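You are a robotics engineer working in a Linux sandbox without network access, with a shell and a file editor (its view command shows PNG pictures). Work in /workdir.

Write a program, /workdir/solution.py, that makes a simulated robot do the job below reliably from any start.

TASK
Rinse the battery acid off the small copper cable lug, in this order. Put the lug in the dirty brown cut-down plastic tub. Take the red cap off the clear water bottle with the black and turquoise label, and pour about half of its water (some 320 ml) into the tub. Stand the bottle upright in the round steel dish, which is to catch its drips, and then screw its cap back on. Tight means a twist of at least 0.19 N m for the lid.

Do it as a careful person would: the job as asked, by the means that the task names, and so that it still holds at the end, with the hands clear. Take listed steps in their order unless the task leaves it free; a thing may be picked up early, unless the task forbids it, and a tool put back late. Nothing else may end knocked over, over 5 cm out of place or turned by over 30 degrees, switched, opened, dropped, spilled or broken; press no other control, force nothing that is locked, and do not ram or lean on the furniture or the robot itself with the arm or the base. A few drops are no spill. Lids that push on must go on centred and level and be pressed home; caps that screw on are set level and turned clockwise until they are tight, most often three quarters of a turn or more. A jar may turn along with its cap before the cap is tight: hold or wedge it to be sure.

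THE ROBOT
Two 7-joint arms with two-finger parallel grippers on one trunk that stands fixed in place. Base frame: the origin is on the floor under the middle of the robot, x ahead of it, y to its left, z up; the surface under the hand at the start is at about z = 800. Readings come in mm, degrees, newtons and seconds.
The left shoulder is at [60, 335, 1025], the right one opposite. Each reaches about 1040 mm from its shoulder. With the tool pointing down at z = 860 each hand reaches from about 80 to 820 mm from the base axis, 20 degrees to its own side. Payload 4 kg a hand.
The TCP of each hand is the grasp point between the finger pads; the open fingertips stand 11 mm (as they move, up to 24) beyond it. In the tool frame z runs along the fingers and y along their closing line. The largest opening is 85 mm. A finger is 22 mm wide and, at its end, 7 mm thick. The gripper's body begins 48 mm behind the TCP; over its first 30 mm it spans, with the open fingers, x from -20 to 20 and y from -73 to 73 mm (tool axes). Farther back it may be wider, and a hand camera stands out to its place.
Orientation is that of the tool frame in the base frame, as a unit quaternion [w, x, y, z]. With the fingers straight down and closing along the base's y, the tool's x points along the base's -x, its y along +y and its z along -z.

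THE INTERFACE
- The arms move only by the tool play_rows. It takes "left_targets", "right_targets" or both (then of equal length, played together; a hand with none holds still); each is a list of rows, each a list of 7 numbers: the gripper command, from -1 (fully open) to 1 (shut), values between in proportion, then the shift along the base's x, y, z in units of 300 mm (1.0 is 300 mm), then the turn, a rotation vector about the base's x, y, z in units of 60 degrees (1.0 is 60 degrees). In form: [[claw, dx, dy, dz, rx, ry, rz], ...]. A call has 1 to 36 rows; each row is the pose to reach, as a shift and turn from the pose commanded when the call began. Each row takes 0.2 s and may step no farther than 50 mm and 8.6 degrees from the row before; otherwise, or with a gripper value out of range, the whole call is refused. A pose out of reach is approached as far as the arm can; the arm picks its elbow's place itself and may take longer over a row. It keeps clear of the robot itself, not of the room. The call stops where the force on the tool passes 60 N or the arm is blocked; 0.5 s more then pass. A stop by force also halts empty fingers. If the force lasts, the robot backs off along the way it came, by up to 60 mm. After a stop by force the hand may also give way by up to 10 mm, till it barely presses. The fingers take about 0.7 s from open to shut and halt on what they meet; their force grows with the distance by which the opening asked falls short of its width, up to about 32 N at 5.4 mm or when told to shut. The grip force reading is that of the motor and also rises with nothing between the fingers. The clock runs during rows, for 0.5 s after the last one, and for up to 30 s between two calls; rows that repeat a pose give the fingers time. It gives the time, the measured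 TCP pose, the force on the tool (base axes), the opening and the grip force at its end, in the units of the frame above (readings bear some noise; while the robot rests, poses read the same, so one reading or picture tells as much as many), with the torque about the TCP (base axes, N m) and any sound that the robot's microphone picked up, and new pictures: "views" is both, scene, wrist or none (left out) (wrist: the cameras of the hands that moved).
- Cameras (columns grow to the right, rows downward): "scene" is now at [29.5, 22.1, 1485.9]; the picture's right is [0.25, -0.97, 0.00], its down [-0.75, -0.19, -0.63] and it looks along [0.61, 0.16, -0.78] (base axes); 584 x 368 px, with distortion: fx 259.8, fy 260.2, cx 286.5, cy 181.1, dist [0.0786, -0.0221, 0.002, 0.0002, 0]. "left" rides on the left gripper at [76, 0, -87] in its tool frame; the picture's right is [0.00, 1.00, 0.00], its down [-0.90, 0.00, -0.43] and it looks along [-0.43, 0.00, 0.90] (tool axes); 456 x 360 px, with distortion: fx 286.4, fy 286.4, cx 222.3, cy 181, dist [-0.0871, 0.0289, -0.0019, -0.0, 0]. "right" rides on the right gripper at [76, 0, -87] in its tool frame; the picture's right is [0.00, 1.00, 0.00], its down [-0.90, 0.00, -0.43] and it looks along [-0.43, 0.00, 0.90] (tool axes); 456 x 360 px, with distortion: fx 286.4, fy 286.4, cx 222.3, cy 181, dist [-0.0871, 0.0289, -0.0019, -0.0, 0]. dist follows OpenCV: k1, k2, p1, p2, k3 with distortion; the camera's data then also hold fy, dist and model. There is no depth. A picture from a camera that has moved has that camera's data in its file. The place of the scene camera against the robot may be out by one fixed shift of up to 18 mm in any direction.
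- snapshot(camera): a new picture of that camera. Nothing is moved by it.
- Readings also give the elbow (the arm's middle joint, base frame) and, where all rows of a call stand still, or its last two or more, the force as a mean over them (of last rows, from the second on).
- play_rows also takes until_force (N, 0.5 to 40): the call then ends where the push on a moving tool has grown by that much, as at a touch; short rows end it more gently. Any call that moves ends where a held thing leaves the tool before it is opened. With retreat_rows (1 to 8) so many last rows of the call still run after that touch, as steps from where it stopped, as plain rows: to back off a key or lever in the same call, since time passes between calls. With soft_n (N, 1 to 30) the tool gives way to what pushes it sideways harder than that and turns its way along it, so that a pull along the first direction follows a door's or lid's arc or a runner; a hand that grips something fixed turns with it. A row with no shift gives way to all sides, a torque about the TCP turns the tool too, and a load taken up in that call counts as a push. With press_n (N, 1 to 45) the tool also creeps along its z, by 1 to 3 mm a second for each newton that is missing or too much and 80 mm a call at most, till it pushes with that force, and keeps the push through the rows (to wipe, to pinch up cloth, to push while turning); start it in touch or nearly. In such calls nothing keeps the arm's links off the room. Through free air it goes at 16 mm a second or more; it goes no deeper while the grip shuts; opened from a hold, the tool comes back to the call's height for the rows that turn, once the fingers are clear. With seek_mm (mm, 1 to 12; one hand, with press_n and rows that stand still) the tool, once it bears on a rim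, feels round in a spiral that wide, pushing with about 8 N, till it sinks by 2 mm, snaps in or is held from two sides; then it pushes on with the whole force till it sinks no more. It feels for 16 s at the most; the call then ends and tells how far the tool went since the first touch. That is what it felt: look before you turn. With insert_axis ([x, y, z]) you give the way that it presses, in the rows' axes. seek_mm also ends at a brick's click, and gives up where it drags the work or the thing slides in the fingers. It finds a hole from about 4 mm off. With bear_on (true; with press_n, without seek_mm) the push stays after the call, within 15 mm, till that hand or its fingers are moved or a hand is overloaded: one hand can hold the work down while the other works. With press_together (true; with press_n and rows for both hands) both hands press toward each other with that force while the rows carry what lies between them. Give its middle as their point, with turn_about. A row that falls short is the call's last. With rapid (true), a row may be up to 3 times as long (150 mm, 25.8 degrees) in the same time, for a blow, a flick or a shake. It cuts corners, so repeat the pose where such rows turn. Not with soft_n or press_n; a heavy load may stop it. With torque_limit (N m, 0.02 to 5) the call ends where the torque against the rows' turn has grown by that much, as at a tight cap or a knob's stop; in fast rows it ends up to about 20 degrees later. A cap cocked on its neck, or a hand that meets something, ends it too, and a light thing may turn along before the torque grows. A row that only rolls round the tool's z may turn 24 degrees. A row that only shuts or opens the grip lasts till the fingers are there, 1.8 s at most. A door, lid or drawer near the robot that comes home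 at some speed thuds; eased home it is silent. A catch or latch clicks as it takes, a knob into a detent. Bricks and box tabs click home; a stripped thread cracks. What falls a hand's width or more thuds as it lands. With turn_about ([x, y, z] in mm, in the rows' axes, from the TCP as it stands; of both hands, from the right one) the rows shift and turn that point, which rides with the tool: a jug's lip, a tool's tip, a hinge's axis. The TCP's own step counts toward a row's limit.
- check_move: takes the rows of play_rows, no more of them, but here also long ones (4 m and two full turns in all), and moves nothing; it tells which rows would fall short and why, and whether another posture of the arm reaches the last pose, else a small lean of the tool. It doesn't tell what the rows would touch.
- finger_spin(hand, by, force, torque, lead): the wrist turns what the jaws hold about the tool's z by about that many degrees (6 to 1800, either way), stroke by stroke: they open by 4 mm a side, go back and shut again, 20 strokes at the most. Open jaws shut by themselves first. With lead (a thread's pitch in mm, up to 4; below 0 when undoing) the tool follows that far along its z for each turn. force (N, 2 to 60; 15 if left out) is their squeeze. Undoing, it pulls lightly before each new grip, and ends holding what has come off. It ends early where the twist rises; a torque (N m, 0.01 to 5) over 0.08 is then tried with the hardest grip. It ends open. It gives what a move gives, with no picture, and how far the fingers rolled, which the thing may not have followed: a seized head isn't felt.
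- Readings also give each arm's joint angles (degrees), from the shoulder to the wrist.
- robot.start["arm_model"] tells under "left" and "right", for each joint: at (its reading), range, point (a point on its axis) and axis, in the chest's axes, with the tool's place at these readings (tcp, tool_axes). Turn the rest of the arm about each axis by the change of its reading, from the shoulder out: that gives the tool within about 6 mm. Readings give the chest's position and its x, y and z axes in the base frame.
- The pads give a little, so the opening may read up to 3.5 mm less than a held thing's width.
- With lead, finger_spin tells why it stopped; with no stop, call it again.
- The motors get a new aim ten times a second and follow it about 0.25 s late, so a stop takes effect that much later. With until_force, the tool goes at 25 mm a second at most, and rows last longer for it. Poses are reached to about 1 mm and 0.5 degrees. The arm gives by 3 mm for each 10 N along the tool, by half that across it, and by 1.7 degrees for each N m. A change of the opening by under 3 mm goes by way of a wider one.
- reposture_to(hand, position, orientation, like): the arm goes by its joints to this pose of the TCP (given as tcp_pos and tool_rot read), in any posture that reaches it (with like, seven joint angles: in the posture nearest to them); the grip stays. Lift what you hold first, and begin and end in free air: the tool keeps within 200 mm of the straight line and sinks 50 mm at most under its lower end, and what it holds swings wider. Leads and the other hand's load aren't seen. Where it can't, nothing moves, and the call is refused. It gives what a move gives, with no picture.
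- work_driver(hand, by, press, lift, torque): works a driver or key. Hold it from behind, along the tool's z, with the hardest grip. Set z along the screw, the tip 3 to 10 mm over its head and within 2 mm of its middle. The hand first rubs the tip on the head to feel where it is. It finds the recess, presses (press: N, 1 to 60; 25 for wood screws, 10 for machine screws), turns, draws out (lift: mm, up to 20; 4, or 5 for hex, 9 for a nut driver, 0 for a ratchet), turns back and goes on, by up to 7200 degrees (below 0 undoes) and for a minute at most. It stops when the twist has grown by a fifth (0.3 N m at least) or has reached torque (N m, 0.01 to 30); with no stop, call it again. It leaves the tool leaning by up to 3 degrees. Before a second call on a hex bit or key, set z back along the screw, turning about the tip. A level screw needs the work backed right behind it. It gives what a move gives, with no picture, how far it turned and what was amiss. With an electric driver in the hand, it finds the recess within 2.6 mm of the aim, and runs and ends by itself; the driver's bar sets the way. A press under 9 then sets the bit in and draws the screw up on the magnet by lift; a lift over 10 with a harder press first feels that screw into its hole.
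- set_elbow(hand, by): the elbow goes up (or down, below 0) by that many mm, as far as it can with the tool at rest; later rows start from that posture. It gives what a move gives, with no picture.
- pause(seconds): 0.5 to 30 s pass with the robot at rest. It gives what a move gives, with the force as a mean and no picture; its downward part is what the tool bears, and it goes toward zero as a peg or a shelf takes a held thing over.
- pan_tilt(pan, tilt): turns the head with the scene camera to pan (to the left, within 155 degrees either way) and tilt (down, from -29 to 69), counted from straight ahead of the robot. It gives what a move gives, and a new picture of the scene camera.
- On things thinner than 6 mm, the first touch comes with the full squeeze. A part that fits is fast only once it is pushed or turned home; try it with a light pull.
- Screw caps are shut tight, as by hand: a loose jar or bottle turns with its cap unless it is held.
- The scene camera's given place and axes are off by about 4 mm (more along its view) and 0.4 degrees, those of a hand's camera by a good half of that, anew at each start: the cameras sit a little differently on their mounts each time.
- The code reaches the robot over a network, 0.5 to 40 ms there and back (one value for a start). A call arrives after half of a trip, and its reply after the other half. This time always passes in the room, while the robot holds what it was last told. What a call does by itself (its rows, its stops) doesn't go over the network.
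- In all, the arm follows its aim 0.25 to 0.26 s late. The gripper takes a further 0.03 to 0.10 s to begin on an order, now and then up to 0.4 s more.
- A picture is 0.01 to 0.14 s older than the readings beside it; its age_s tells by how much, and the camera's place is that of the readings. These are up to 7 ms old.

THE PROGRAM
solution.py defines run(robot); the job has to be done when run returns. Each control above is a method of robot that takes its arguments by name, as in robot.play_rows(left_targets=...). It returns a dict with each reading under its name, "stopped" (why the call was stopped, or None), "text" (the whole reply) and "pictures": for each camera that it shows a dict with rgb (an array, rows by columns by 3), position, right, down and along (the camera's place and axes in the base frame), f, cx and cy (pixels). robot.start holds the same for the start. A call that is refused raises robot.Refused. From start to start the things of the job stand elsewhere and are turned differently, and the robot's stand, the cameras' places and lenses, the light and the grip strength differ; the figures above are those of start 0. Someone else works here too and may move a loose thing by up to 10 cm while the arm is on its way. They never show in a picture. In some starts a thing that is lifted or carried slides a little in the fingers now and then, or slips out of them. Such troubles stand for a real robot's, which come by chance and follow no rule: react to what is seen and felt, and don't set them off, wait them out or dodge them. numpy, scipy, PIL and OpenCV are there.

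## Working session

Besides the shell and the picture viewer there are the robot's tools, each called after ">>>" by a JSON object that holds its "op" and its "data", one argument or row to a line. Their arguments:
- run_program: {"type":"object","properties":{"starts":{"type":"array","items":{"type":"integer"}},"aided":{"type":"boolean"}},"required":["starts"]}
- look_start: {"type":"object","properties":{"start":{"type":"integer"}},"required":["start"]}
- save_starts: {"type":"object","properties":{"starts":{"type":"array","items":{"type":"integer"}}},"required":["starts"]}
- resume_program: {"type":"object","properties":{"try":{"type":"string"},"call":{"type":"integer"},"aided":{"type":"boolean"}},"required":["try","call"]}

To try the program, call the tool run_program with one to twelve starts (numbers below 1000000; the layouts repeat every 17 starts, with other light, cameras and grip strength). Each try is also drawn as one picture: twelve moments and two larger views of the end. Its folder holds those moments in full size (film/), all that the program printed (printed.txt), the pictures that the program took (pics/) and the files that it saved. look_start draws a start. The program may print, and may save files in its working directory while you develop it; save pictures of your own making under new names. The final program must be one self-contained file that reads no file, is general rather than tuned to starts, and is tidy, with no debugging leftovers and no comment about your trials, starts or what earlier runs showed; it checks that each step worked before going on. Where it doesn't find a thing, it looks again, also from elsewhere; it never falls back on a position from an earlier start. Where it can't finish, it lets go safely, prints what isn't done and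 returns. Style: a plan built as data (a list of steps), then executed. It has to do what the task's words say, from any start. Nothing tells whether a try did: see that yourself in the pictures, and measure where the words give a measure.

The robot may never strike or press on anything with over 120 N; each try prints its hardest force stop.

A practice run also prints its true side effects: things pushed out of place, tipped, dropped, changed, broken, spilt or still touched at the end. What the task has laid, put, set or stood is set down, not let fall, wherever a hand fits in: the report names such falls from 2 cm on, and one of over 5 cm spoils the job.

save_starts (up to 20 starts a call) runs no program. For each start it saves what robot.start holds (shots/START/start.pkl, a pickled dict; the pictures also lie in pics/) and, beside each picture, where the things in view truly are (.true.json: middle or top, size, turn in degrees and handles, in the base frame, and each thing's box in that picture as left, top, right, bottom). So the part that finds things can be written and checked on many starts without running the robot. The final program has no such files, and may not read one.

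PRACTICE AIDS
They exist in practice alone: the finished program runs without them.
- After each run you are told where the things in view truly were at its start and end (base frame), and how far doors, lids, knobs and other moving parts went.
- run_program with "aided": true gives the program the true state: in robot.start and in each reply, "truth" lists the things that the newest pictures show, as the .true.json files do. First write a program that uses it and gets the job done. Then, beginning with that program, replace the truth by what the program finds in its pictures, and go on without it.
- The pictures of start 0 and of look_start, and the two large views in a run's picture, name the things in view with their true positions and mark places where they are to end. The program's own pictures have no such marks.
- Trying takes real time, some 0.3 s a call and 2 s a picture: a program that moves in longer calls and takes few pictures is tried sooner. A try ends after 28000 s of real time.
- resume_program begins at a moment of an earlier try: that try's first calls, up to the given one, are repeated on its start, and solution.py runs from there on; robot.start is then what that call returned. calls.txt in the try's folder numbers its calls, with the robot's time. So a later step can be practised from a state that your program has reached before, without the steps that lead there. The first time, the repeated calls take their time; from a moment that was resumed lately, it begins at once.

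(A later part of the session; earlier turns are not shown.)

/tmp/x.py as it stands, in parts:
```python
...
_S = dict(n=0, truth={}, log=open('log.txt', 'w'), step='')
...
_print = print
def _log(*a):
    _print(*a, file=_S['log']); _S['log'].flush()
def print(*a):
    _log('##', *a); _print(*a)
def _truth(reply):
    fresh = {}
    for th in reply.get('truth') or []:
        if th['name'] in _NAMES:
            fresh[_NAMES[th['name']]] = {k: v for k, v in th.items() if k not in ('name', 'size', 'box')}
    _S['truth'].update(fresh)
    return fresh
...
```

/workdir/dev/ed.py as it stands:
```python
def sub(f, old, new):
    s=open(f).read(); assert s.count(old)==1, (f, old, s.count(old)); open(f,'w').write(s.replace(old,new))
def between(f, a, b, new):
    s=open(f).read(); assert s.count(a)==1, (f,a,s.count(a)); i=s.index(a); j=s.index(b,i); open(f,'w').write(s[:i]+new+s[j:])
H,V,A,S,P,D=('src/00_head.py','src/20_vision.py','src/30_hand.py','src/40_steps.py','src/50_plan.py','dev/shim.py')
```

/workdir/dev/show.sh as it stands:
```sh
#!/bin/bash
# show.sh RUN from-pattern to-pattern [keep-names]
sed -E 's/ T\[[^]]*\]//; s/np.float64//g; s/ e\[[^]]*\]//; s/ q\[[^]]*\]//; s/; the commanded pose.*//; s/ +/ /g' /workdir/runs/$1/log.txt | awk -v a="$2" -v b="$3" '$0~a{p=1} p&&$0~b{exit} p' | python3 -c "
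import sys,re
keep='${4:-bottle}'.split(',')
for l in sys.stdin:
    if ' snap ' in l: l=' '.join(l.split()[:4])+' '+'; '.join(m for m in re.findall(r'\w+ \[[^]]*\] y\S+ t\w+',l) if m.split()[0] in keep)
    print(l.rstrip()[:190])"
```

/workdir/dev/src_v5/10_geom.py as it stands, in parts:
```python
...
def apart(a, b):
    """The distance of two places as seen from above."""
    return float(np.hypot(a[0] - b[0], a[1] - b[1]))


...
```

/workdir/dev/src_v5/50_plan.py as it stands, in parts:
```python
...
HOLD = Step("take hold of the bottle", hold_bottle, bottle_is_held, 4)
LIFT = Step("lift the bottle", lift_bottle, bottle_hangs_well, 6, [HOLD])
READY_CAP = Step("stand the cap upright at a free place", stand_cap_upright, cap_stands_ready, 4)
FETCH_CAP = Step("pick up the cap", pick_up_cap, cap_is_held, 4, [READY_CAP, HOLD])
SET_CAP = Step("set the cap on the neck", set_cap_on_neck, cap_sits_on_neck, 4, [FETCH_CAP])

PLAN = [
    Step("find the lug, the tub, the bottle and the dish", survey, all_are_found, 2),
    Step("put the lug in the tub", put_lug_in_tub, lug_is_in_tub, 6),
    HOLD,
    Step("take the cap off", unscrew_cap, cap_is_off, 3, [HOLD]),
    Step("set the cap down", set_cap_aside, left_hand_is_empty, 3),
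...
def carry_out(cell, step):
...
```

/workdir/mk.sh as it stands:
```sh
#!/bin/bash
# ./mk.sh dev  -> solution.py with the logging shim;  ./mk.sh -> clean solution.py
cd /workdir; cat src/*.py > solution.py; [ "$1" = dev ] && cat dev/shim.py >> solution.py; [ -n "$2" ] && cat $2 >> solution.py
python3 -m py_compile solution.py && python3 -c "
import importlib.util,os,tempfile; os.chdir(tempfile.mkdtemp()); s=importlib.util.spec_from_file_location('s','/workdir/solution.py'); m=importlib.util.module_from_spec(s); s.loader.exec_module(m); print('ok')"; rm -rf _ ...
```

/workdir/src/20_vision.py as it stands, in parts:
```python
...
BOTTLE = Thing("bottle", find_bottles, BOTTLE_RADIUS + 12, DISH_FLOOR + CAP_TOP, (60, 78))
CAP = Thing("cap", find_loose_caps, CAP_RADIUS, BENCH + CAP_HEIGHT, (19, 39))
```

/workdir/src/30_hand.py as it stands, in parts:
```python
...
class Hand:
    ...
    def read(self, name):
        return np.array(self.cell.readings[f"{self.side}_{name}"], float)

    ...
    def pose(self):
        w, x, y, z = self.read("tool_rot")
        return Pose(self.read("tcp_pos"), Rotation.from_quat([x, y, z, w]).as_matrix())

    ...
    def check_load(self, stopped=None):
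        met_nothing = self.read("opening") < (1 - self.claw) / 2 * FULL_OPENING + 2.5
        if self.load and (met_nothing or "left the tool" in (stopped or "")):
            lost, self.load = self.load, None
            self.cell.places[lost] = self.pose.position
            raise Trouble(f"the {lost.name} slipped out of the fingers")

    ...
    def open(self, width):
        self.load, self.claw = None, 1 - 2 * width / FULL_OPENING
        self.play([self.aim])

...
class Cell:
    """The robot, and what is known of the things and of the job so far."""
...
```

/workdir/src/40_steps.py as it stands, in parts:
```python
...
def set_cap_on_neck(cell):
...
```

```bash
cd /workdir && for r in 021_start37 021_start39 021_start41 020_start29; do echo "--- $r"; python3 - $r <<'EOF'
import sys,re
L=open(f'/workdir/runs/{sys.argv[1]}/log.txt').read().split('\n')
for i,l in enumerate(L):
    if 'slipped out' in l and 'cap' in l:
        p=[x for x in L[:i] if 'play_r l' in x][-1]; print('lost at',re.search(r' p(\[[^]]*\])',p)[1],end=' -> ')
        n=0
        for m in L[i:]:
            if ' snap ' in m:
                n+=1
                k=re.search(r'lid \[[^]]*\] y\S+ t\w+',m)
                if k: print(k[0],'after',n,'snaps'); break
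EOF
done; dev/show.sh 021_start40 "== lift" "== take hold" bottle | grep -v "play_r\|pause" | head -40
```

```text
--- 021_start37
lost at [ 636.4  298.7 1034.9] -> lid [664. 247. 811.] y-66.0 t180 after 1 snaps
lost at [518.3 427.4 899.8] -> lid [508. 380. 817.] y-11.0 t90 after 1 snaps
--- 021_start39
lost at [564.9 371.4 993.3] -> lid [615. 438. 811.] y-127.0 t180 after 1 snaps
--- 021_start41
lost at [494.3 561.  904.6] -> lid [528. 572. 811.] y52.0 t0 after 1 snaps
lost at [ 563.6  363.4 1001.3] -> lid [569. 432. 811.] y77.0 t180 after 1 snaps
lost at [536.8 391.7 860.7] -> lid [493. 274. 811.] y133.0 t180 after 1 snaps
lost at [ 599.9  200.1 1063.4] -> lid [375. 496. 811.] y98.0 t0 after 2 snaps
--- 020_start29
lost at [ 655.5  407.2 1080.7] -> lid [441. 526. 811.] y-126.0 t0 after 2 snaps
===== lift the bottle
142.6 snap 15 right bottle [ 438. 362. 1024.] y-126.0 t0
 gauge right 0.0 true 19.2
[143s/162] lift_bottle True
===== pour half of the water into the tub
142.6 snap 16 right bottle [ 438. 362. 1024.] y-126.0 t0
 gauge right 0.0 true 19.2
154.4 snap 17 right bottle [ 378. -132. 1025.] y-106.0 t0
 gauge right 0.0 true 19.1
154.4 snap 18 left bottle [ 378. -132. 1025.] y-106.0 t0
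158.9 snap 19 left bottle [ 372. -136. 928.] y-99.0 t60
 gauge left 23.5 true 25.2
159.9 snap 20 left bottle [ 392. -135. 940.] y-99.0 t60
## About 329 ml are in the tub.
[191s/672] pour True
===== stand the bottle in the dish
190.7 snap 21 right bottle [ 378. -134. 1015.] y-105.0 t2
 gauge right 35.2 true 27.9
===== lift the bottle
197.9 snap 22 right bottle [ 436. 359. 1009.] y-125.0 t4
 gauge right 64.5 true 44.0
 > stopped in row 16 (right hand): the force on the tool changed by as much as was asked
 > stopped in row 2 (right hand): the force on the tool changed by as much as was asked
203.8 snap 23 right bottle [436. 359. 923.] y-125.0 t4
 gauge right 64.2 true 44.5
210.1 snap 24 left bottle [439. 367. 921.] y-125.0 t0
 spot bottle (array([ 439.1, 368.9, 1043. ]), 0.66, 0, 'upright') ERR [0.1 1.9] shift [1.4 0.8 0.8]
214.0 snap 25 left bottle [439. 367. 922.] y-125.0 t0
 spot bottle (array([ 440.6, 368.3, 1043. ]), 0.7, 0, 'upright') ERR [1.6 1.3] shift [1.4 0.8 0.8]
221.8 snap 26 right bottle [ 439. 368. 1044.] y-125.0 t1
 gauge right 0.0 true -0.5
[222s/725] lift_bottle True
224.7 snap 27 left bottle [ 439. 368. 1044.] y-125.0 t1
 spot dish (array([658. , 178.1, 841. ]), 0.85, 0, 'upright') ERR [3. 0.1] shift [1.4 0.8 0.8]
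228.8 snap 28 right bottle [ 658. 177. 1044.] y-135.0 t1
 gauge right 0.0 true -0.8
228.8 snap 29 left bottle [ 658. 177. 1044.] y-135.0 t1
 > stopped in row 18 (right hand): the force on the tool changed by as much as was asked
 > stopped in row 2 (right hand): the force on the tool changed by as much as was asked
235.3 snap 30 right bottle [658. 177. 936.] y-135.0 t0
```

View /workdir/runs/021_start41/film.png

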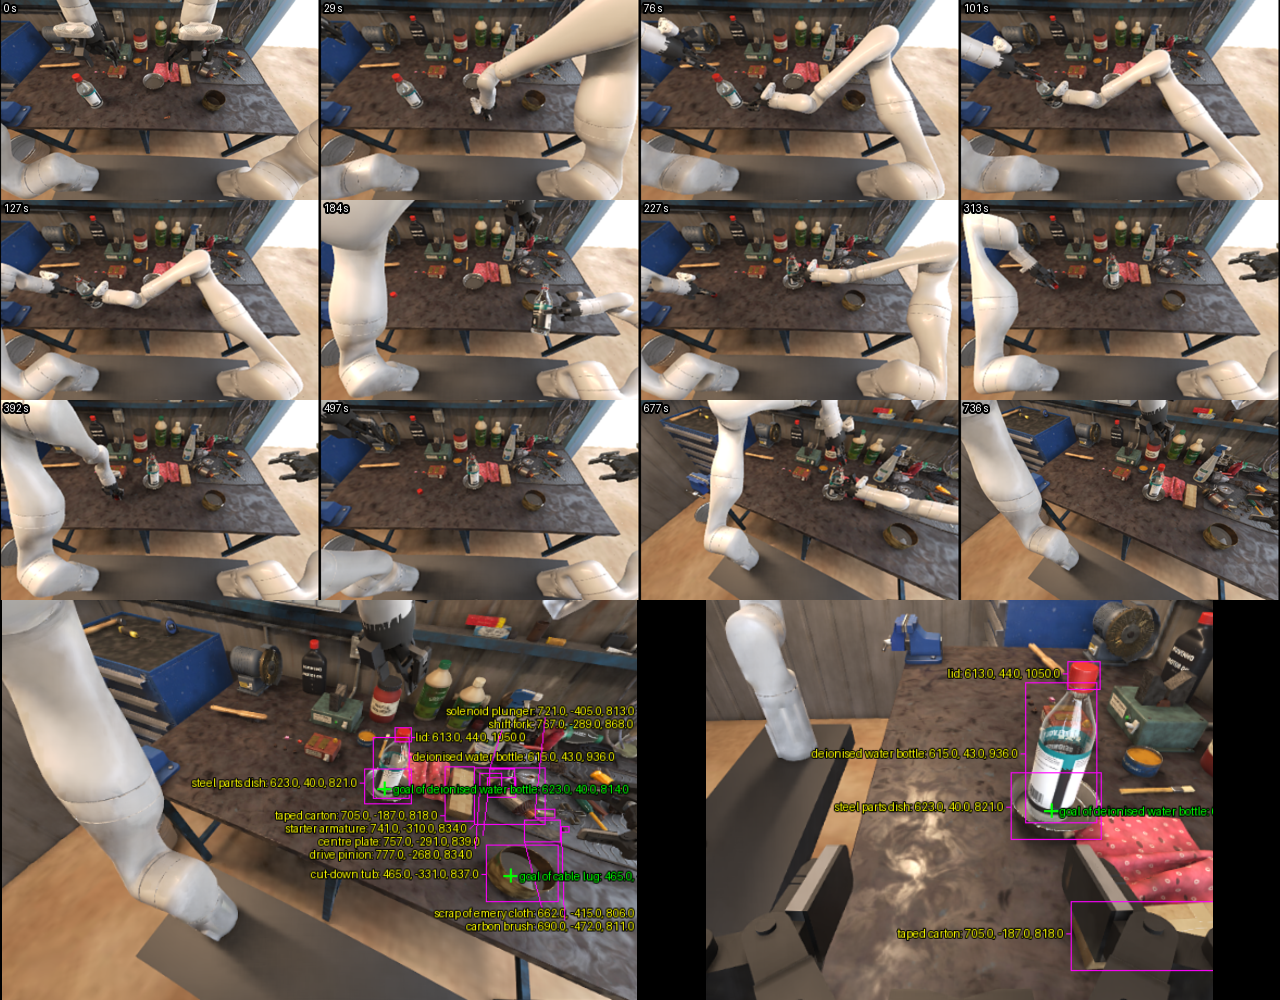

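```bash
cd /workdir; cat dev/x_drop.py
```

```text
# ---- DEV: practice drops of the cap at random points of its way; no lug, no pour
_D = dict(wait=None, first=None)
_call2 = Cell.call
def _dropping(self, control, **k):
    rows = k.get('left_targets')
    if rows and self.left.load is CAP and _D['wait'] is not None and len(k) == 1:
        way = np.cumsum(np.linalg.norm(np.diff(np.array([[0] * 7] + rows)[:, 1:4], axis=0), axis=1)) * 300
        if way[-1] > 60:
            if way[-1] > _D['wait']:
                i = int(np.argmax(way >= _D['wait'])); _D['wait'] = None; _D['first'] = []
                rows = [list(r) for r in (rows + [rows[-1]] * 8)[:max(len(rows), i + 8)]][:36]
                for r in rows[i:i + 3]: r[0] = 0.05
                _D['at'] = self.left.aim.position + np.array(rows[min(i + 1, len(rows) - 1)][1:4]) * 300
                k = dict(left_targets=rows)
            else: _D['wait'] -= way[-1]
    r = _call2(self, control, **k)
    if control in ('snapshot', 'pan_tilt') and _D['first'] == []:
        _D['first'] = [(t['centre'], t.get('tilt')) for t in r.get('truth') or [] if t['name'] == 'lid']
    return r
Cell.call = _dropping
def run(robot):
    _S['t0'] = _tm.time(); _truth(robot.start); cell = Cell(robot); hand = cell.left
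    rng = np.random.default_rng(int(abs(robot.start['left_tcp_pos'][1] * 10 + robot.start['pictures']['scene']['f'] * 1000)))
    STAND = next(s for s in PLAN if s.act is stand_bottle_in_dish)
    def fetch():
        t0 = cell.readings['clock']; ok = carry_out(cell, FETCH_CAP)
        print('DROP', _D['at'].round(), '->', _D['first'], ok, round(cell.readings['clock'] - t0)); return ok
    try:
        for step in (PLAN[0], HOLD, UNCAP):
            if not carry_out(cell, step): return print('early end')
        _D['wait'] = rng.uniform(10, 330)
        for step in (LIFT, STAND, HOLD):
            if not carry_out(cell, step): return print('early end')
        for n in range(2):
            if not cap_is_held(cell) and not fetch(): return
            if n == 1: break
            _D['wait'] = None; watch(cell, cell.places[TUB]); _D['wait'] = rng.uniform(10, 400)
            try:
                watch(cell, cell.places[DISH]); hand.move(cap_pose(cell, cell.places[BOTTLE], cell.ground + CAP_TOP + 58))
                _D['wait'] = 0; hand.move(shifted(hand.aim, (-61, 0, 0)))
            except Trouble: pass
            cell.call('pause', seconds=3)
        for step in PLAN[-3:]:
            if not carry_out(cell, step): return print('early end')
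        print('all done')
    except Exception:
        _log(_tb.format_exc()); raise
```

```bash
cd /workdir && python3 - <<'EOF'
exec(open('dev/ed.py').read())
sub(P,'cap_stands_ready, 4)','cap_stands_ready, 6)')
sub(P,'cap_is_held, 4,','cap_is_held, 6,')
sub(P,'cap_sits_on_neck, 4,','cap_sits_on_neck, 8,')
EOF
cat > dev/x_drop.py <<'EOF'


# ---- DEV: practice drops of the cap at random points of its way to the neck; no lug, no pour
_D = dict(wait=None, first=None, at=None)
_call2 = Cell.call
def _dropping(self, control, **k):
    rows = k.get('left_targets')
    if rows and self.left.load is CAP and _D['wait'] is not None and len(k) == 1 and _S['step'] == 'drop':
        way = np.cumsum(np.linalg.norm(np.diff(np.array([[0] * 7] + rows)[:, 1:4], axis=0), axis=1)) * 300
        over = apart(self.left.aim.position + np.array(rows[-1][1:4]) * 300, self.places[BOTTLE]) < 60
        if way[-1] > _D['wait'] or over:
            i = int(np.argmax(way >= min(_D['wait'], way[-1]))); _D['wait'] = None; _D['first'] = []
            rows = [list(r) for r in (rows + [rows[-1]] * 8)[:i + 3]]
            for r in rows[i:i + 3]: r[0] = 0.05
            rows += [[1.0] + rows[-1][1:]] * 3
            _D['at'] = self.left.aim.position + np.array(rows[i + 1][1:4]) * 300
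            k = dict(left_targets=rows[:36])
            r = _call2(self, control, **k); self.left.aim = self.left.pose; self.left.check_load('left the tool')
        else: _D['wait'] -= way[-1]
    r = _call2(self, control, **k)
    if control in ('snapshot', 'pan_tilt') and _D['first'] == []:
        _D['first'] = [(t['centre'], t.get('tilt')) for t in r.get('truth') or [] if t['name'] == 'lid']
    return r
Cell.call = _dropping
def print(*a): _log('##', *a)
def run(robot):
    _S['t0'] = _tm.time(); _truth(robot.start); cell = Cell(robot); hand = cell.left
    rng = np.random.default_rng(int(abs(robot.start['left_tcp_pos'][1] * 10 + robot.start['pictures']['scene']['f'] * 1000)))
    step = {s.act: s for s in PLAN}
    try:
        for s in (PLAN[0], HOLD, step[unscrew_cap], step[set_cap_aside], LIFT, step[stand_bottle_in_dish], HOLD, FETCH_CAP):
            if not carry_out(cell, s): return _print('early end')
        for n in range(5):
            _D['wait'] = rng.uniform(60, 470); _S['step'] = 'drop'
            try: set_cap_on_neck(cell)
            except Trouble: pass
            if _D['wait'] is not None: _D['at'] = hand.pose.position; _D['first'] = []
            t0 = cell.readings['clock']; ok = carry_out(cell, FETCH_CAP)
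            print('DROP', _D['at'].round(), '->', _D['first'], ok, round(cell.readings['clock'] - t0))
            if not ok: return _print('lost at drop', n)
        _print('all recovered')
    except Exception:
        _log(_tb.format_exc()); raise
EOF
./mk.sh dev dev/x_drop.py
```

```text
ok
```

>>> {"op": "run_program", "data": {
  "starts": [51,52,53,55,56,58,60,61,62,64,65,67],
  "aided": true
}}

```text
start 51: the program ran to its end; ended at 389 s after 247 calls; force stops 0; side effects: battery water/cap was dropped, not set down; picture: runs/022_start51/film.png
truly, at the start (base frame, mm): cable lug middle [548.0, -312.0, 805.0], turned -95.0 degrees; cut-down tub middle [557.0, -84.0, 837.0], turned 81.0 degrees; deionised water bottle middle [430.0, 364.0, 921.0], turned -12.0 degrees; dish top [709.0, 176.0, 814.0], turned -118.0 degrees; lid middle [430.0, 364.0, 1035.0], turned -12.0 degrees
truly, at the end (base frame, mm): cable lug middle [548.0, -312.0, 805.0], turned -95.0 degrees; cut-down tub middle [557.0, -84.0, 837.0], turned 81.0 degrees; deionised water bottle middle [708.0, 177.0, 935.0], turned -16.0 degrees; dish top [709.0, 176.0, 814.0], turned -118.0 degrees; lid middle [732.0, 228.0, 853.0], turned 168.0 degrees; scrap of emery cloth middle [712.0, -415.0, 806.0], its own corners [[696.0, -372.0, 805.0], [692.0, -457.0, 807.0], [729.0, -458.0, 806.0], [732.0, -374.0, 807.0]], 94% lying open; carbon brush middle [728.0, -508.0, 811.0], turned -80.0 degrees; carbon brush middle [740.0, -472.0, 811.0], turned 10.0 degrees; tester switch middle [718.0, 282.0, 824.0], turned to -17.9 degrees (shut -18.0, open 18.0); keeper sleeve middle [758.0, -548.0, 813.0], turned -90.0 degrees; steel parts dish middle [709.0,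 176.0, 821.0], turned -118.0 degrees; solenoid plunger middle [772.0, -405.0, 813.0], turned -80.0 degrees; starter armature middle [791.0, -310.0, 834.0], turned -131.0 degrees
truly, parts that move: shift fork turns from 0 (shut) to 22 (open) degrees: -0 at the start, -0 to -0 on the way, -0 at the end; centre plate turns from 0 (shut) to 360 (open) degrees: 0 at the start, 0 to 0 on the way, 0 at the end; tester switch turns from -18 (shut) to 18 (open) degrees: -17.9 at the start, -17.9 to -17.9 on the way, -17.9 at the end; vice jaw slides from 0 (shut) to 80 (open) mm: 0 at the start, 0 to 0 on the way, 0 at the end; growler switch turns from -18 (shut) to 18 (open) degrees: -17.9 at the start, -17.9 to -17.9 on the way, -17.9 at the end
lost at drop 1

start 52: the program ran to its end; ended at 992 s after 583 calls; force stops 0; side effects: battery water/cap on the floor; battery water/cap was dropped, not set down; picture: runs/022_start52/film.png
truly, at the start (base frame, mm): cable lug middle [524.0, -418.0, 805.0], turned 21.0 degrees; cut-down tub middle [494.0, -293.0, 837.0], turned -27.0 degrees; deionised water bottle middle [354.0, 43.0, 921.0], turned 144.0 degrees; dish top [628.0, 137.0, 814.0], turned 114.0 degrees; lid middle [354.0, 43.0, 1035.0], turned 144.0 degrees; steel parts dish middle [628.0, 137.0, 821.0], turned 114.0 degrees
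truly, at the end (base frame, mm): cable lug middle [524.0, -418.0, 805.0], turned 21.0 degrees; cut-down tub middle [494.0, -293.0, 837.0], turned -27.0 degrees; deionised water bottle middle [631.0, 139.0, 935.0], turned 106.0 degrees; dish top [628.0, 137.0, 814.0], turned 115.0 degrees; scrap of emery cloth middle [662.0, -415.0, 806.0], its own corners [[646.0, -372.0, 805.0], [642.0, -457.0, 807.0], [679.0, -458.0, 806.0], [682.0, -374.0, 807.0]], 94% lying open; carbon brush middle [678.0, -508.0, 811.0], turned -80.0 degrees; carbon brush middle [690.0, -472.0, 811.0], turned 10.0 degrees; keeper sleeve middle [708.0, -548.0, 813.0], turned -90.0 degrees; solenoid plunger middle [721.0, -405.0, 813.0], turned -80.0 degrees; starter armature middle [741.0, -310.0, 834.0], turned -131.0 degrees; brush holder middle [758.0, -490.0, 810.0], turned -70.0 degrees; shift fork middle [767.0, -289.0, 868.0], turned to -0.0 degrees (shut 0.0, open 22.0); worn carbon brush middle [777.0, -570.0, 811.0], turned -120.0 degrees; shaft cap middle [784.0, -420.0, 811.0], turned -90.0 degrees; rubber ring middle [772.0, -383.0, 806.0], turned -90.0 degrees
truly, parts that move: shift fork turns from 0 (shut) to 22 (open) degrees: -0 at the start, -0 to -0 on the way, -0 at the end; centre plate turns from 0 (shut) to 360 (open) degrees: 0 at the start, 0 to 0 on the way, 0 at the end; drive pinion slides from 0 (shut) to 15 (open) mm: -0 at the start, -0 to -0 on the way, -0 at the end; tester switch turns from -18 (shut) to 18 (open) degrees: -17.9 at the start, -17.9 to -17.9 on the way, -17.9 at the end; growler switch turns from -18 (shut) to 18 (open) degrees: -17.9 at the start, -17.9 to -17.9 on the way, -17.9 at the end; spray trigger turns from 0 (shut) to 16 (open) degrees: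 -0 at the start, -0 to -0 on the way, -0 at the end; vice jaw slides from 0 (shut) to 80 (open) mm: 0 at the start, 0 to 0 on the way, 0 at the end
lost at drop 3

start 53: the program ran to its end; ended at 728 s after 480 calls; force stops 0; side effects: battery water is still touched; battery water/cap is still touched; battery water/cap was dropped, not set down; picture: runs/022_start53/film.png
truly, at the start (base frame, mm): cable lug middle [407.0, -317.0, 805.0], turned 176.0 degrees; cut-down tub middle [427.0, -41.0, 837.0], turned 105.0 degrees; deionised water bottle middle [469.0, 171.0, 921.0], turned -103.0 degrees; dish top [712.0, 148.0, 814.0], turned 100.0 degrees; lid middle [469.0, 171.0, 1035.0], turned -103.0 degrees
truly, at the end (base frame, mm): cable lug middle [407.0, -317.0, 805.0], turned 176.0 degrees; cut-down tub middle [427.0, -41.0, 837.0], turned 105.0 degrees; deionised water bottle middle [706.0, 158.0, 935.0], turned -124.0 degrees; lid middle [494.0, 413.0, 888.0], turned -132.0 degrees; steel parts dish middle [712.0, 148.0, 821.0], turned 99.0 degrees; tester switch middle [718.0, 332.0, 824.0], turned to -17.9 degrees (shut -18.0, open 18.0); spotted rag middle [804.0, -10.0, 807.0], its own corners [[702.0, 100.0, 801.0], [703.0, -107.0, 801.0], [902.0, -98.0, 801.0], [911.0, 78.0, 801.0]], 74% lying open; grease tin middle [900.0, 230.0, 817.0], turned -90.0 degrees; grease brush middle [903.0, 154.0, 803.0], turned 2.0 degrees; new carbon brush middle [720.0, 470.0, 807.0], turned -50.0 degrees; growler switch middle [916.0, 334.0, 840.0], turned to -17.9 degrees (shut -18.0, open 18.0); new carbon brush middle [720.0, 560.0, 807.0], turned -90.0 degrees; taped carton middle [755.0, -137.0, 818.0], turned -89.0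 degrees; 50 amp fuse link middle [785.0, 480.0, 804.0], turned -108.0 degrees; 30 amp fuse link middle [785.0, 540.0, 804.0], turned -78.0 degrees; can lid middle [1100.0, 220.0, 953.0], turned -90.0 degrees
truly, parts that move: shift fork turns from 0 (shut) to 22 (open) degrees: -0 at the start, -0 to -0 on the way, -0 at the end; centre plate turns from 0 (shut) to 360 (open) degrees: 0 at the start, 0 to 0 on the way, 0 at the end; tester switch turns from -18 (shut) to 18 (open) degrees: -17.9 at the start, -17.9 to -17.9 on the way, -17.9 at the end; growler switch turns from -18 (shut) to 18 (open) degrees: -17.9 at the start, -17.9 to -17.9 on the way, -17.9 at the end; drive pinion slides from 0 (shut) to 15 (open) mm: -0 at the start, -0 to -0 on the way, -0 at the end; spray trigger turns from 0 (shut) to 16 (open) degrees: -0 at the start, -0 to -0 on the way, -0 at the end; vice jaw slides from 0 (shut) to 80 (open) mm: 0 at the start, 0 to 0 on the way, 0 at the end
all recovered

start 55: the program ran to its end; ended at 1015 s after 611 calls; force stops 0; side effects: battery water is still touched; battery water/cap is still touched; battery water/cap was dropped, not set down; picture: runs/022_start55/film.png
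truly, at the start (base frame, mm): cable lug middle [430.0, -231.0, 805.0], turned -175.0 degrees; cut-down tub middle [485.0, 76.0, 837.0], turned 175.0 degrees; deionised water bottle middle [511.0, 273.0, 921.0], turned -53.0 degrees; dish top [740.0, 77.0, 815.0], turned 60.0 degrees; lid middle [511.0, 273.0, 1035.0], turned -53.0 degrees
truly, at the end (base frame, mm): cable lug middle [430.0, -231.0, 805.0], turned -175.0 degrees; cut-down tub middle [485.0, 76.0, 837.0], turned 175.0 degrees; deionised water bottle middle [726.0, 95.0, 936.0], turned -66.0 degrees; lid middle [495.0, 407.0, 886.0], turned -180.0 degrees; steel parts dish middle [751.0, 80.0, 822.0], turned 63.0 degrees; spotted rag middle [857.0, -10.0, 808.0], its own corners [[763.0, 103.0, 800.0], [753.0, -107.0, 801.0], [953.0, -98.0, 801.0], [964.0, 78.0, 801.0]], 74% lying open; tester switch middle [768.0, 332.0, 824.0], turned to -17.9 degrees (shut -18.0, open 18.0); taped carton middle [805.0, -137.0, 818.0], turned -89.0 degrees; grease brush middle [953.0, 154.0, 803.0], turned 2.0 degrees; grease tin middle [950.0, 230.0, 817.0], turned -90.0 degrees; new carbon brush middle [770.0, 470.0, 807.0], turned -50.0 degrees; new carbon brush middle [770.0, 515.0, 807.0], turned -70.0 degrees; new carbon brush middle [770.0, 560.0, 807.0], turned -90.0 degrees; growler switch middle [966.0, 334.0, 840.0], turned to -17.9 degrees (shut -18.0, open 18.0); 30 amp fuse link middle [835.0, 540.0, 804.0], turned -78.0 degrees; spray bottle middle [1014.0, -182.0, 907.0], turned -104.0 degrees
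truly, parts that move: tester switch turns from -18 (shut) to 18 (open) degrees: -17.9 at the start, -17.9 to -17.9 on the way, -17.9 at the end; shift fork turns from 0 (shut) to 22 (open) degrees: -0 at the start, -0 to -0 on the way, -0 at the end; drive pinion slides from 0 (shut) to 15 (open) mm: -0 at the start, -0 to -0 on the way, -0 at the end; growler switch turns from -18 (shut) to 18 (open) degrees: -17.9 at the start, -17.9 to -17.9 on the way, -17.9 at the end; centre plate turns from 0 (shut) to 360 (open) degrees: 0 at the start, 0 to 0 on the way, 0 at the end
all recovered

start 56: the program ran to its end; ended at 893 s after 552 calls; force stops 0; side effects: battery water is still touched; battery water/cap is still touched; battery water/cap was dropped, not set down; picture: runs/022_start56/film.png
truly, at the start (base frame, mm): cable lug middle [494.0, -170.0, 805.0], turned -37.0 degrees; cut-down tub middle [441.0, 47.0, 837.0], turned -25.0 degrees; deionised water bottle middle [382.0, 310.0, 921.0], turned 47.0 degrees; dish top [652.0, 138.0, 814.0], turned 26.0 degrees; lid middle [382.0, 310.0, 1035.0], turned 47.0 degrees
truly, at the end (base frame, mm): cable lug middle [494.0, -170.0, 805.0], turned -37.0 degrees; cut-down tub middle [441.0, 47.0, 837.0], turned -25.0 degrees; deionised water bottle middle [651.0, 146.0, 935.0], turned 16.0 degrees; lid middle [496.0, 412.0, 887.0], turned 109.0 degrees; steel parts dish middle [652.0, 138.0, 821.0], turned 26.0 degrees; tester switch middle [718.0, 282.0, 824.0], turned to -17.9 degrees (shut -18.0, open 18.0); new carbon brush middle [720.0, 420.0, 807.0], turned -50.0 degrees; new carbon brush middle [723.0, 467.0, 807.0], turned -72.0 degrees; grease tin middle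 [900.0, 180.0, 817.0], turned -90.0 degrees; spotted rag middle [804.0, -60.0, 807.0], its own corners [[702.0, 50.0, 801.0], [703.0, -157.0, 801.0], [902.0, -148.0, 801.0], [911.0, 28.0, 801.0]], 74% lying open; 50 amp fuse link middle [785.0, 430.0, 804.0], turned -108.0 degrees; growler switch middle [916.0, 284.0, 840.0], turned to -17.9 degrees (shut -18.0, open 18.0); 30 amp fuse link middle [785.0, 490.0, 804.0], turned -78.0 degrees; taped carton middle [755.0, -187.0, 818.0], turned -89.0 degrees
truly, parts that move: shift fork turns from 0 (shut) to 22 (open) degrees: -0 at the start, -0 to -0 on the way, -0 at the end; centre plate turns from 0 (shut) to 360 (open) degrees: 0 at the start, 0 to 0 on the way, 0 at the end; tester switch turns from -18 (shut) to 18 (open) degrees: -17.9 at the start, -17.9 to -17.9 on the way, -17.9 at the end; vice jaw slides from 0 (shut) to 80 (open) mm: 0 at the start, 0 to 0 on the way, 0 at the end; vice screw bar turns from 0 (shut) to 200 (open) degrees: 0 at the start, 0 to 0 on the way, 0 at the end; growler switch turns from -18 (shut) to 18 (open) degrees: -17.9 at the start, -17.9 to -17.9 on the way, -17.9 at the end; drive pinion slides from 0 (shut) to 15 (open) mm: -0 at the start, -0 to -0 on the way, -0 at the end
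all recovered

start 58: the program ran to its end; ended at 850 s after 528 calls; force stops 0; side effects: battery water is still touched; battery water/cap is still touched; battery water/cap was dropped, not set down; picture: runs/022_start58/film.png
truly, at the start (base frame, mm): cable lug middle [360.0, -52.0, 805.0], turned 112.0 degrees; cut-down tub middle [465.0, -331.0, 837.0], turned 51.0 degrees; deionised water bottle middle [448.0, 395.0, 921.0], turned -172.0 degrees; dish top [623.0, 40.0, 815.0], turned -34.0 degrees; lid middle [448.0, 395.0, 1035.0], turned -172.0 degrees; tester switch middle [668.0, 282.0, 824.0], turned to -17.9 degrees (shut -18.0, open 18.0); steel parts dish middle [623.0, 40.0, 822.0], turned -34.0 degrees
truly, at the end (base frame, mm): cable lug middle [360.0, -52.0, 805.0], turned 112.0 degrees; cut-down tub middle [465.0, -331.0, 837.0], turned 51.0 degrees; deionised water bottle middle [610.0, 52.0, 936.0], turned -175.0 degrees; lid middle [495.0, 407.0, 886.0], turned 118.0 degrees; steel parts dish middle [623.0, 42.0, 822.0], turned -33.0 degrees; new carbon brush middle [670.0, 420.0, 807.0], turned -50.0 degrees; new carbon brush middle [670.0, 465.0, 807.0], turned -70.0 degrees; spotted rag middle [755.0, -60.0, 807.0], its own corners [[653.0, 52.0, 800.0], [653.0, -157.0, 801.0], [852.0, -148.0, 801.0], [861.0, 28.0, 801.0]], 74% lying open; new carbon brush middle [670.0, 510.0, 807.0], turned -90.0 degrees; tester switch middle [668.0, 282.0, 824.0], turned to -17.9 degrees (shut -18.0, open 18.0); 50 amp fuse link middle [735.0, 430.0, 804.0], turned -108.0 degrees; 30 amp fuse link middle [735.0, 490.0, 804.0], turned -78.0 degrees; taped carton middle [705.0, -187.0, 818.0], turned -89.0 degrees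; grease brush middle [853.0, 104.0, 803.0], turned 2.0 degrees; grease tin middle [850.0, 180.0, 817.0], turned -90.0 degrees; growler switch middle [866.0, 284.0, 840.0], turned to -17.9 degrees (shut -18.0, open 18.0)
truly, parts that move: tester switch turns from -18 (shut) to 18 (open) degrees: -17.9 at the start, -17.9 to -17.9 on the way, -17.9 at the end; shift fork turns from 0 (shut) to 22 (open) degrees: -0 at the start, -0 to -0 on the way, -0 at the end; centre plate turns from 0 (shut) to 360 (open) degrees: 0 at the start, 0 to 0 on the way, 0 at the end; drive pinion slides from 0 (shut) to 15 (open) mm: -0 at the start, -0 to -0 on the way, -0 at the end; growler switch turns from -18 (shut) to 18 (open) degrees: -17.9 at the start, -17.9 to -17.9 on the way, -17.9 at the end; vice jaw slides from 0 (shut) to 80 (open) mm: 0 at the start, 0 to 0 on the way, 0 at the end; vice screw bar turns from 0 (shut) to 200 (open) degrees: 0 at the start, 0 to 0 on the way, 0 at the end; spray trigger turns from 0 (shut) to 16 (open) degrees: -0 at the start, -0 to -0 on the way, -0 at the end
all recovered

start 60: the program ran to its end; ended at 502 s after 286 calls; force stops 0; side effects: none; picture: runs/022_start60/film.png
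truly, at the start (base frame, mm): cable lug middle [475.0, -437.0, 805.0], turned 112.0 degrees; cut-down tub middle [475.0, -130.0, 837.0], turned 58.0 degrees; deionised water bottle middle [491.0, 22.0, 921.0], turned -151.0 degrees; dish top [650.0, 32.0, 815.0], turned 79.0 degrees; lid middle [491.0, 22.0, 1035.0], turned -151.0 degrees
truly, at the end (base frame, mm): cable lug middle [475.0, -437.0, 805.0], turned 112.0 degrees; cut-down tub middle [475.0, -130.0, 837.0], turned 58.0 degrees; deionised water bottle middle [646.0, 35.0, 936.0], turned -174.0 degrees; dish top [651.0, 32.0, 815.0], turned 79.0 degrees; scrap of emery cloth middle [662.0, -415.0, 806.0], its own corners [[646.0, -372.0, 805.0], [642.0, -457.0, 807.0], [679.0, -458.0, 806.0], [682.0, -374.0, 807.0]], 94% lying open; carbon brush middle [678.0, -508.0, 811.0], turned -80.0 degrees; carbon brush middle [690.0, -472.0, 811.0], turned 10.0 degrees; keeper sleeve middle [708.0, -548.0, 813.0], turned -90.0 degrees; solenoid plunger middle [721.0, -405.0, 813.0], turned -80.0 degrees; starter armature middle [741.0, -310.0, 834.0], turned -131.0 degrees; brush holder middle [758.0, -490.0, 810.0], turned -70.0 degrees; shift fork middle [767.0, -289.0, 868.0], turned to -0.0 degrees (shut 0.0, open 22.0); worn carbon brush middle [777.0, -570.0, 811.0], turned -120.0 degrees; shaft cap middle [784.0, -420.0, 811.0], turned -90.0 degrees; rubber ring middle [772.0, -383.0, 806.0], turned -90.0 degrees; centre plate middle [757.0, -291.0, 839.0], turned to 0.0 degrees (shut 0.0, open 360.0)
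truly, parts that move: shift fork turns from 0 (shut) to 22 (open) degrees: -0 at the start, -0 to -0 on the way, -0 at the end; centre plate turns from 0 (shut) to 360 (open) degrees: 0 at the start, 0 to 0 on the way, 0 at the end; drive pinion slides from 0 (shut) to 15 (open) mm: -0 at the start, -0 to -0 on the way, -0 at the end; tester switch turns from -18 (shut) to 18 (open) degrees: -17.9 at the start, -17.9 to -17.9 on the way, -17.9 at the end; growler switch turns from -18 (shut) to 18 (open) degrees: -17.9 at the start, -17.9 to -17.9 on the way, -17.9 at the end; spray trigger turns from 0 (shut) to 16 (open) degrees: -0 at the start, -0 to -0 on the way, -0 at the end; vice jaw slides from 0 (shut) to 80 (open) mm: 0 at the start, 0 to 0 on the way, 0 at the end
lost at drop 0

start 61: the program ran to its end; ended at 796 s after 510 calls; force stops 0; side effects: battery water is still touched; battery water/cap is still touched; battery water/cap was dropped, not set down; picture: runs/022_start61/film.png
truly, at the start (base frame, mm): cable lug middle [462.0, -367.0, 805.0], turned -41.0 degrees; cut-down tub middle [533.0, 68.0, 837.0], turned -101.0 degrees; deionised water bottle middle [427.0, 232.0, 921.0], turned 32.0 degrees; dish top [721.0, 177.0, 814.0], turned -50.0 degrees; lid middle [427.0, 232.0, 1035.0], turned 32.0 degrees
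truly, at the end (base frame, mm): cable lug middle [462.0, -367.0, 805.0], turned -41.0 degrees; cut-down tub middle [533.0, 68.0, 837.0], turned -101.0 degrees; deionised water bottle middle [722.0, 183.0, 935.0], turned -1.0 degrees; dish top [721.0, 177.0, 814.0], turned -50.0 degrees; lid middle [497.0, 412.0, 886.0], turned 44.0 degrees; steel parts dish middle [721.0, 177.0, 821.0], turned -50.0 degrees; spotted rag middle [854.0, 40.0, 807.0], its own corners [[753.0, 149.0, 801.0], [753.0, -57.0, 801.0], [952.0, -48.0, 801.0], [961.0, 128.0, 801.0]], 74% lying open; tester switch middle [768.0, 382.0, 824.0], turned to -17.9 degrees (shut -18.0, open 18.0); grease brush middle [953.0, 204.0, 803.0], turned 2.0 degrees; grease tin middle [950.0, 280.0, 817.0], turned -90.0 degrees; taped carton middle [805.0, -87.0, 818.0], turned -89.0 degrees; growler switch middle [966.0, 384.0, 840.0], turned to -17.9 degrees (shut -18.0, open 18.0); new carbon brush middle [770.0, 565.0, 807.0], turned -70.0 degrees; new carbon brush middle [770.0, 610.0, 807.0], turned -90.0 degrees; 50 amp fuse link middle [835.0, 530.0, 804.0], turned -108.0 degrees; 30 amp fuse link middle [835.0, 590.0, 804.0], turned -78.0 degrees
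truly, parts that move: tester switch turns from -18 (shut) to 18 (open) degrees: -17.9 at the start, -17.9 to -17.9 on the way, -17.9 at the end; growler switch turns from -18 (shut) to 18 (open) degrees: -17.9 at the start, -17.9 to -17.9 on the way, -17.9 at the end; shift fork turns from 0 (shut) to 22 (open) degrees: -0 at the start, -0 to -0 on the way, -0 at the end; drive pinion slides from 0 (shut) to 15 (open) mm: -0 at the start, -0 to -0 on the way, -0 at the end; centre plate turns from 0 (shut) to 360 (open) degrees: 0 at the start, 0 to 0 on the way, 0 at the end
all recovered

start 62: the program ran to its end; ended at 616 s after 369 calls; force stops 0; side effects: battery water/cap on the floor; tester switch was changed; battery water/cap was dropped, not set down; picture: runs/022_start62/film.png
truly, at the start (base frame, mm): cable lug middle [597.0, -409.0, 805.0], turned -49.0 degrees; cut-down tub middle [483.0, -102.0, 837.0], turned 23.0 degrees; deionised water bottle middle [451.0, 165.0, 921.0], turned -157.0 degrees; dish top [671.0, 226.0, 814.0], turned -71.0 degrees; lid middle [451.0, 165.0, 1035.0], turned -157.0 degrees; steel parts dish middle [671.0, 226.0, 821.0], turned -71.0 degrees
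truly, at the end (base frame, mm): cable lug middle [597.0, -409.0, 805.0], turned -49.0 degrees; cut-down tub middle [483.0, -102.0, 837.0], turned 23.0 degrees; deionised water bottle middle [670.0, 229.0, 935.0], turned 175.0 degrees; dish top [671.0, 226.0, 814.0], turned -71.0 degrees; carbon brush middle [728.0, -458.0, 811.0], turned -80.0 degrees; scrap of emery cloth middle [712.0, -365.0, 806.0], its own corners [[696.0, -322.0, 805.0], [692.0, -407.0, 807.0], [729.0, -408.0, 806.0], [732.0, -324.0, 807.0]], 94% lying open; carbon brush middle [740.0, -422.0, 811.0], turned 10.0 degrees; keeper sleeve middle [758.0, -498.0, 813.0], turned -90.0 degrees; solenoid plunger middle [771.0, -355.0, 813.0], turned -80.0 degrees
truly, parts that move: shift fork turns from 0 (shut) to 22 (open) degrees: -0 at the start, -0 to -0 on the way, -0 at the end; centre plate turns from 0 (shut) to 360 (open) degrees: 0 at the start, 0 to 0 on the way, 0 at the end; tester switch turns from -18 (shut) to 18 (open) degrees: -17.9 at the start, -17.9 to 18 on the way, 18 at the end; growler switch turns from -18 (shut) to 18 (open) degrees: -17.9 at the start, -17.9 to -17.9 on the way, -17.9 at the end; drive pinion slides from 0 (shut) to 15 (open) mm: -0 at the start, -0 to -0 on the way, -0 at the end; spray trigger turns from 0 (shut) to 16 (open) degrees: -0 at the start, -0 to -0 on the way, -0 at the end
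lost at drop 1

start 64: the program ran to its end; ended at 733 s after 447 calls; force stops 0; side effects: battery water/cap was dropped, not set down; picture: runs/022_start64/film.png
truly, at the start (base frame, mm): cable lug middle [502.0, 39.0, 805.0], turned 71.0 degrees; cut-down tub middle [577.0, -142.0, 837.0], turned 170.0 degrees; deionised water bottle middle [479.0, 337.0, 921.0], turned -68.0 degrees; dish top [652.0, 255.0, 814.0], turned 19.0 degrees; lid middle [479.0, 337.0, 1035.0], turned -68.0 degrees
truly, at the end (base frame, mm): cable lug middle [502.0, 39.0, 805.0], turned 71.0 degrees; cut-down tub middle [577.0, -142.0, 837.0], turned 170.0 degrees; deionised water bottle middle [654.0, 259.0, 935.0], turned -71.0 degrees; dish top [652.0, 255.0, 814.0], turned 19.0 degrees; lid middle [681.0, 307.0, 855.0], turned 57.0 degrees; carbon brush middle [728.0, -458.0, 811.0], turned -80.0 degrees; scrap of emery cloth middle [712.0, -365.0, 806.0], its own corners [[696.0, -322.0, 805.0], [692.0, -407.0, 807.0], [729.0, -408.0, 806.0], [732.0, -324.0, 807.0]], 94% lying open; carbon brush middle [740.0, -422.0, 811.0], turned 10.0 degrees; keeper sleeve middle [758.0, -498.0, 813.0], turned -90.0 degrees; tester switch middle [718.0, 332.0, 824.0], turned to -17.9 degrees (shut -18.0, open 18.0); steel parts dish middle [652.0, 255.0, 821.0], turned 19.0 degrees; solenoid plunger middle [771.0, -355.0, 813.0], turned -80.0 degrees
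truly, parts that move: shift fork turns from 0 (shut) to 22 (open) degrees: -0 at the start, -0 to -0 on the way, -0 at the end; centre plate turns from 0 (shut) to 360 (open) degrees: 0 at the start, 0 to 0 on the way, 0 at the end; tester switch turns from -18 (shut) to 18 (open) degrees: -17.9 at the start, -17.9 to -17.9 on the way, -17.9 at the end; growler switch turns from -18 (shut) to 18 (open) degrees: -17.9 at the start, -17.9 to -17.9 on the way, -17.9 at the end; drive pinion slides from 0 (shut) to 15 (open) mm: -0 at the start, -0 to -0 on the way, -0 at the end; vice jaw slides from 0 (shut) to 80 (open) mm: 0 at the start, 0 to 0 on the way, 0 at the end; vice screw bar turns from 0 (shut) to 200 (open) degrees: 0 at the start, 0 to 0 on the way, 0 at the end
lost at drop 3

start 65: the program ran to its end; ended at 894 s after 526 calls; force stops 0; side effects: battery water/cap was dropped, not set down; picture: runs/022_start65/film.png
truly, at the start (base frame, mm): cable lug middle [389.0, 57.0, 805.0], turned 42.0 degrees; cut-down tub middle [496.0, -33.0, 837.0], turned 21.0 degrees; deionised water bottle middle [372.0, 371.0, 921.0], turned -60.0 degrees; dish top [604.0, 228.0, 814.0], turned 111.0 degrees; lid middle [372.0, 371.0, 1035.0], turned -60.0 degrees; taped carton middle [705.0, -87.0, 818.0], turned -89.0 degrees; tester switch middle [668.0, 382.0, 824.0], turned to -17.9 degrees (shut -18.0, open 18.0); new carbon brush middle [670.0, 520.0, 807.0], turned -50.0 degrees; new carbon brush middle [670.0, 565.0, 807.0], turned -70.0 degrees; steel parts dish middle [604.0, 228.0, 821.0], turned 111.0 degrees
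truly, at the end (base frame, mm): cable lug middle [389.0, 57.0, 805.0], turned 42.0 degrees; cut-down tub middle [496.0, -33.0, 837.0], turned 21.0 degrees; deionised water bottle middle [606.0, 231.0, 935.0], turned -72.0 degrees; dish top [604.0, 228.0, 814.0], turned 111.0 degrees; carbon brush middle [678.0, -408.0, 811.0], turned -80.0 degrees; keeper sleeve middle [708.0, -448.0, 813.0], turned -90.0 degrees; carbon brush middle [690.0, -372.0, 811.0], turned 10.0 degrees; scrap of emery cloth middle [662.0, -315.0, 806.0], its own corners [[646.0, -272.0, 805.0], [642.0, -357.0, 807.0], [679.0, -358.0, 806.0], [682.0, -274.0, 807.0]], 94% lying open; solenoid plunger middle [722.0, -305.0, 813.0], turned -80.0 degrees; brush holder middle [758.0, -390.0, 810.0], turned -70.0 degrees; worn carbon brush middle [777.0, -470.0, 811.0], turned -120.0 degrees
truly, parts that move: tester switch turns from -18 (shut) to 18 (open) degrees: -17.9 at the start, -17.9 to -17.9 on the way, -17.9 at the end; shift fork turns from 0 (shut) to 22 (open) degrees: -0 at the start, -0 to -0 on the way, -0 at the end; centre plate turns from 0 (shut) to 360 (open) degrees: 0 at the start, 0 to 0 on the way, 0 at the end; drive pinion slides from 0 (shut) to 15 (open) mm: -0 at the start, -0 to -0 on the way, -0 at the end; growler switch turns from -18 (shut) to 18 (open) degrees: -17.9 at the start, -17.9 to -17.9 on the way, -17.9 at the end; spray trigger turns from 0 (shut) to 16 (open) degrees: -0 at the start, -0 to -0 on the way, -0 at the end
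lost at drop 3

start 67: the program ran to its end; ended at 1008 s after 606 calls; force stops 0; side effects: battery water is still touched; battery water/cap is still touched; battery water/cap was dropped, not set down; picture: runs/022_start67/film.png
truly, at the start (base frame, mm): cable lug middle [591.0, -279.0, 805.0], turned -172.0 degrees; cut-down tub middle [423.0, 149.0, 837.0], turned -167.0 degrees; deionised water bottle middle [547.0, 401.0, 921.0], turned -24.0 degrees; dish top [653.0, 138.0, 814.0], turned 97.0 degrees; lid middle [547.0, 401.0, 1035.0], turned -24.0 degrees; steel parts dish middle [653.0, 138.0, 821.0], turned 97.0 degrees
truly, at the end (base frame, mm): cable lug middle [591.0, -279.0, 805.0], turned -172.0 degrees; cut-down tub middle [423.0, 149.0, 837.0], turned -167.0 degrees; deionised water bottle middle [642.0, 155.0, 935.0], turned -30.0 degrees; lid middle [496.0, 449.0, 886.0], turned 12.0 degrees; steel parts dish middle [652.0, 139.0, 821.0], turned 97.0 degrees; spotted rag middle [804.0, 40.0, 807.0], its own corners [[702.0, 150.0, 801.0], [703.0, -57.0, 801.0], [902.0, -48.0, 801.0], [911.0, 128.0, 801.0]], 74% lying open; tester switch middle [718.0, 382.0, 824.0], turned to -17.9 degrees (shut -18.0, open 18.0); new carbon brush middle [720.0, 520.0, 807.0], turned -50.0 degrees; new carbon brush middle [720.0, 565.0, 807.0], turned -70.0 degrees; taped carton middle [755.0, -87.0, 818.0], turned -89.0 degrees; new carbon brush middle [720.0, 610.0, 807.0], turned -90.0 degrees; grease brush middle [903.0, 204.0, 803.0], turned 2.0 degrees; grease tin middle [900.0, 280.0, 817.0], turned -90.0 degrees; 50 amp fuse link middle [785.0, 530.0, 804.0], turned -108.0 degrees; 30 amp fuse link middle [785.0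, 590.0, 804.0], turned -78.0 degrees; growler switch middle [916.0, 384.0, 840.0], turned to -17.9 degrees (shut -18.0, open 18.0)
truly, parts that move: shift fork turns from 0 (shut) to 22 (open) degrees: -0 at the start, -0 to -0 on the way, -0 at the end; tester switch turns from -18 (shut) to 18 (open) degrees: -17.9 at the start, -17.9 to -17.9 on the way, -17.9 at the end; growler switch turns from -18 (shut) to 18 (open) degrees: -17.9 at the start, -17.9 to -17.9 on the way, -17.9 at the end; drive pinion slides from 0 (shut) to 15 (open) mm: -0 at the start, -0 to -0 on the way, -0 at the end; centre plate turns from 0 (shut) to 360 (open) degrees: 0 at the start, 0 to 0 on the way, 0 at the end; spray trigger turns from 0 (shut) to 16 (open) degrees: -0 at the start, -0 to -0 on the way, -0 at the end
all recovered
```

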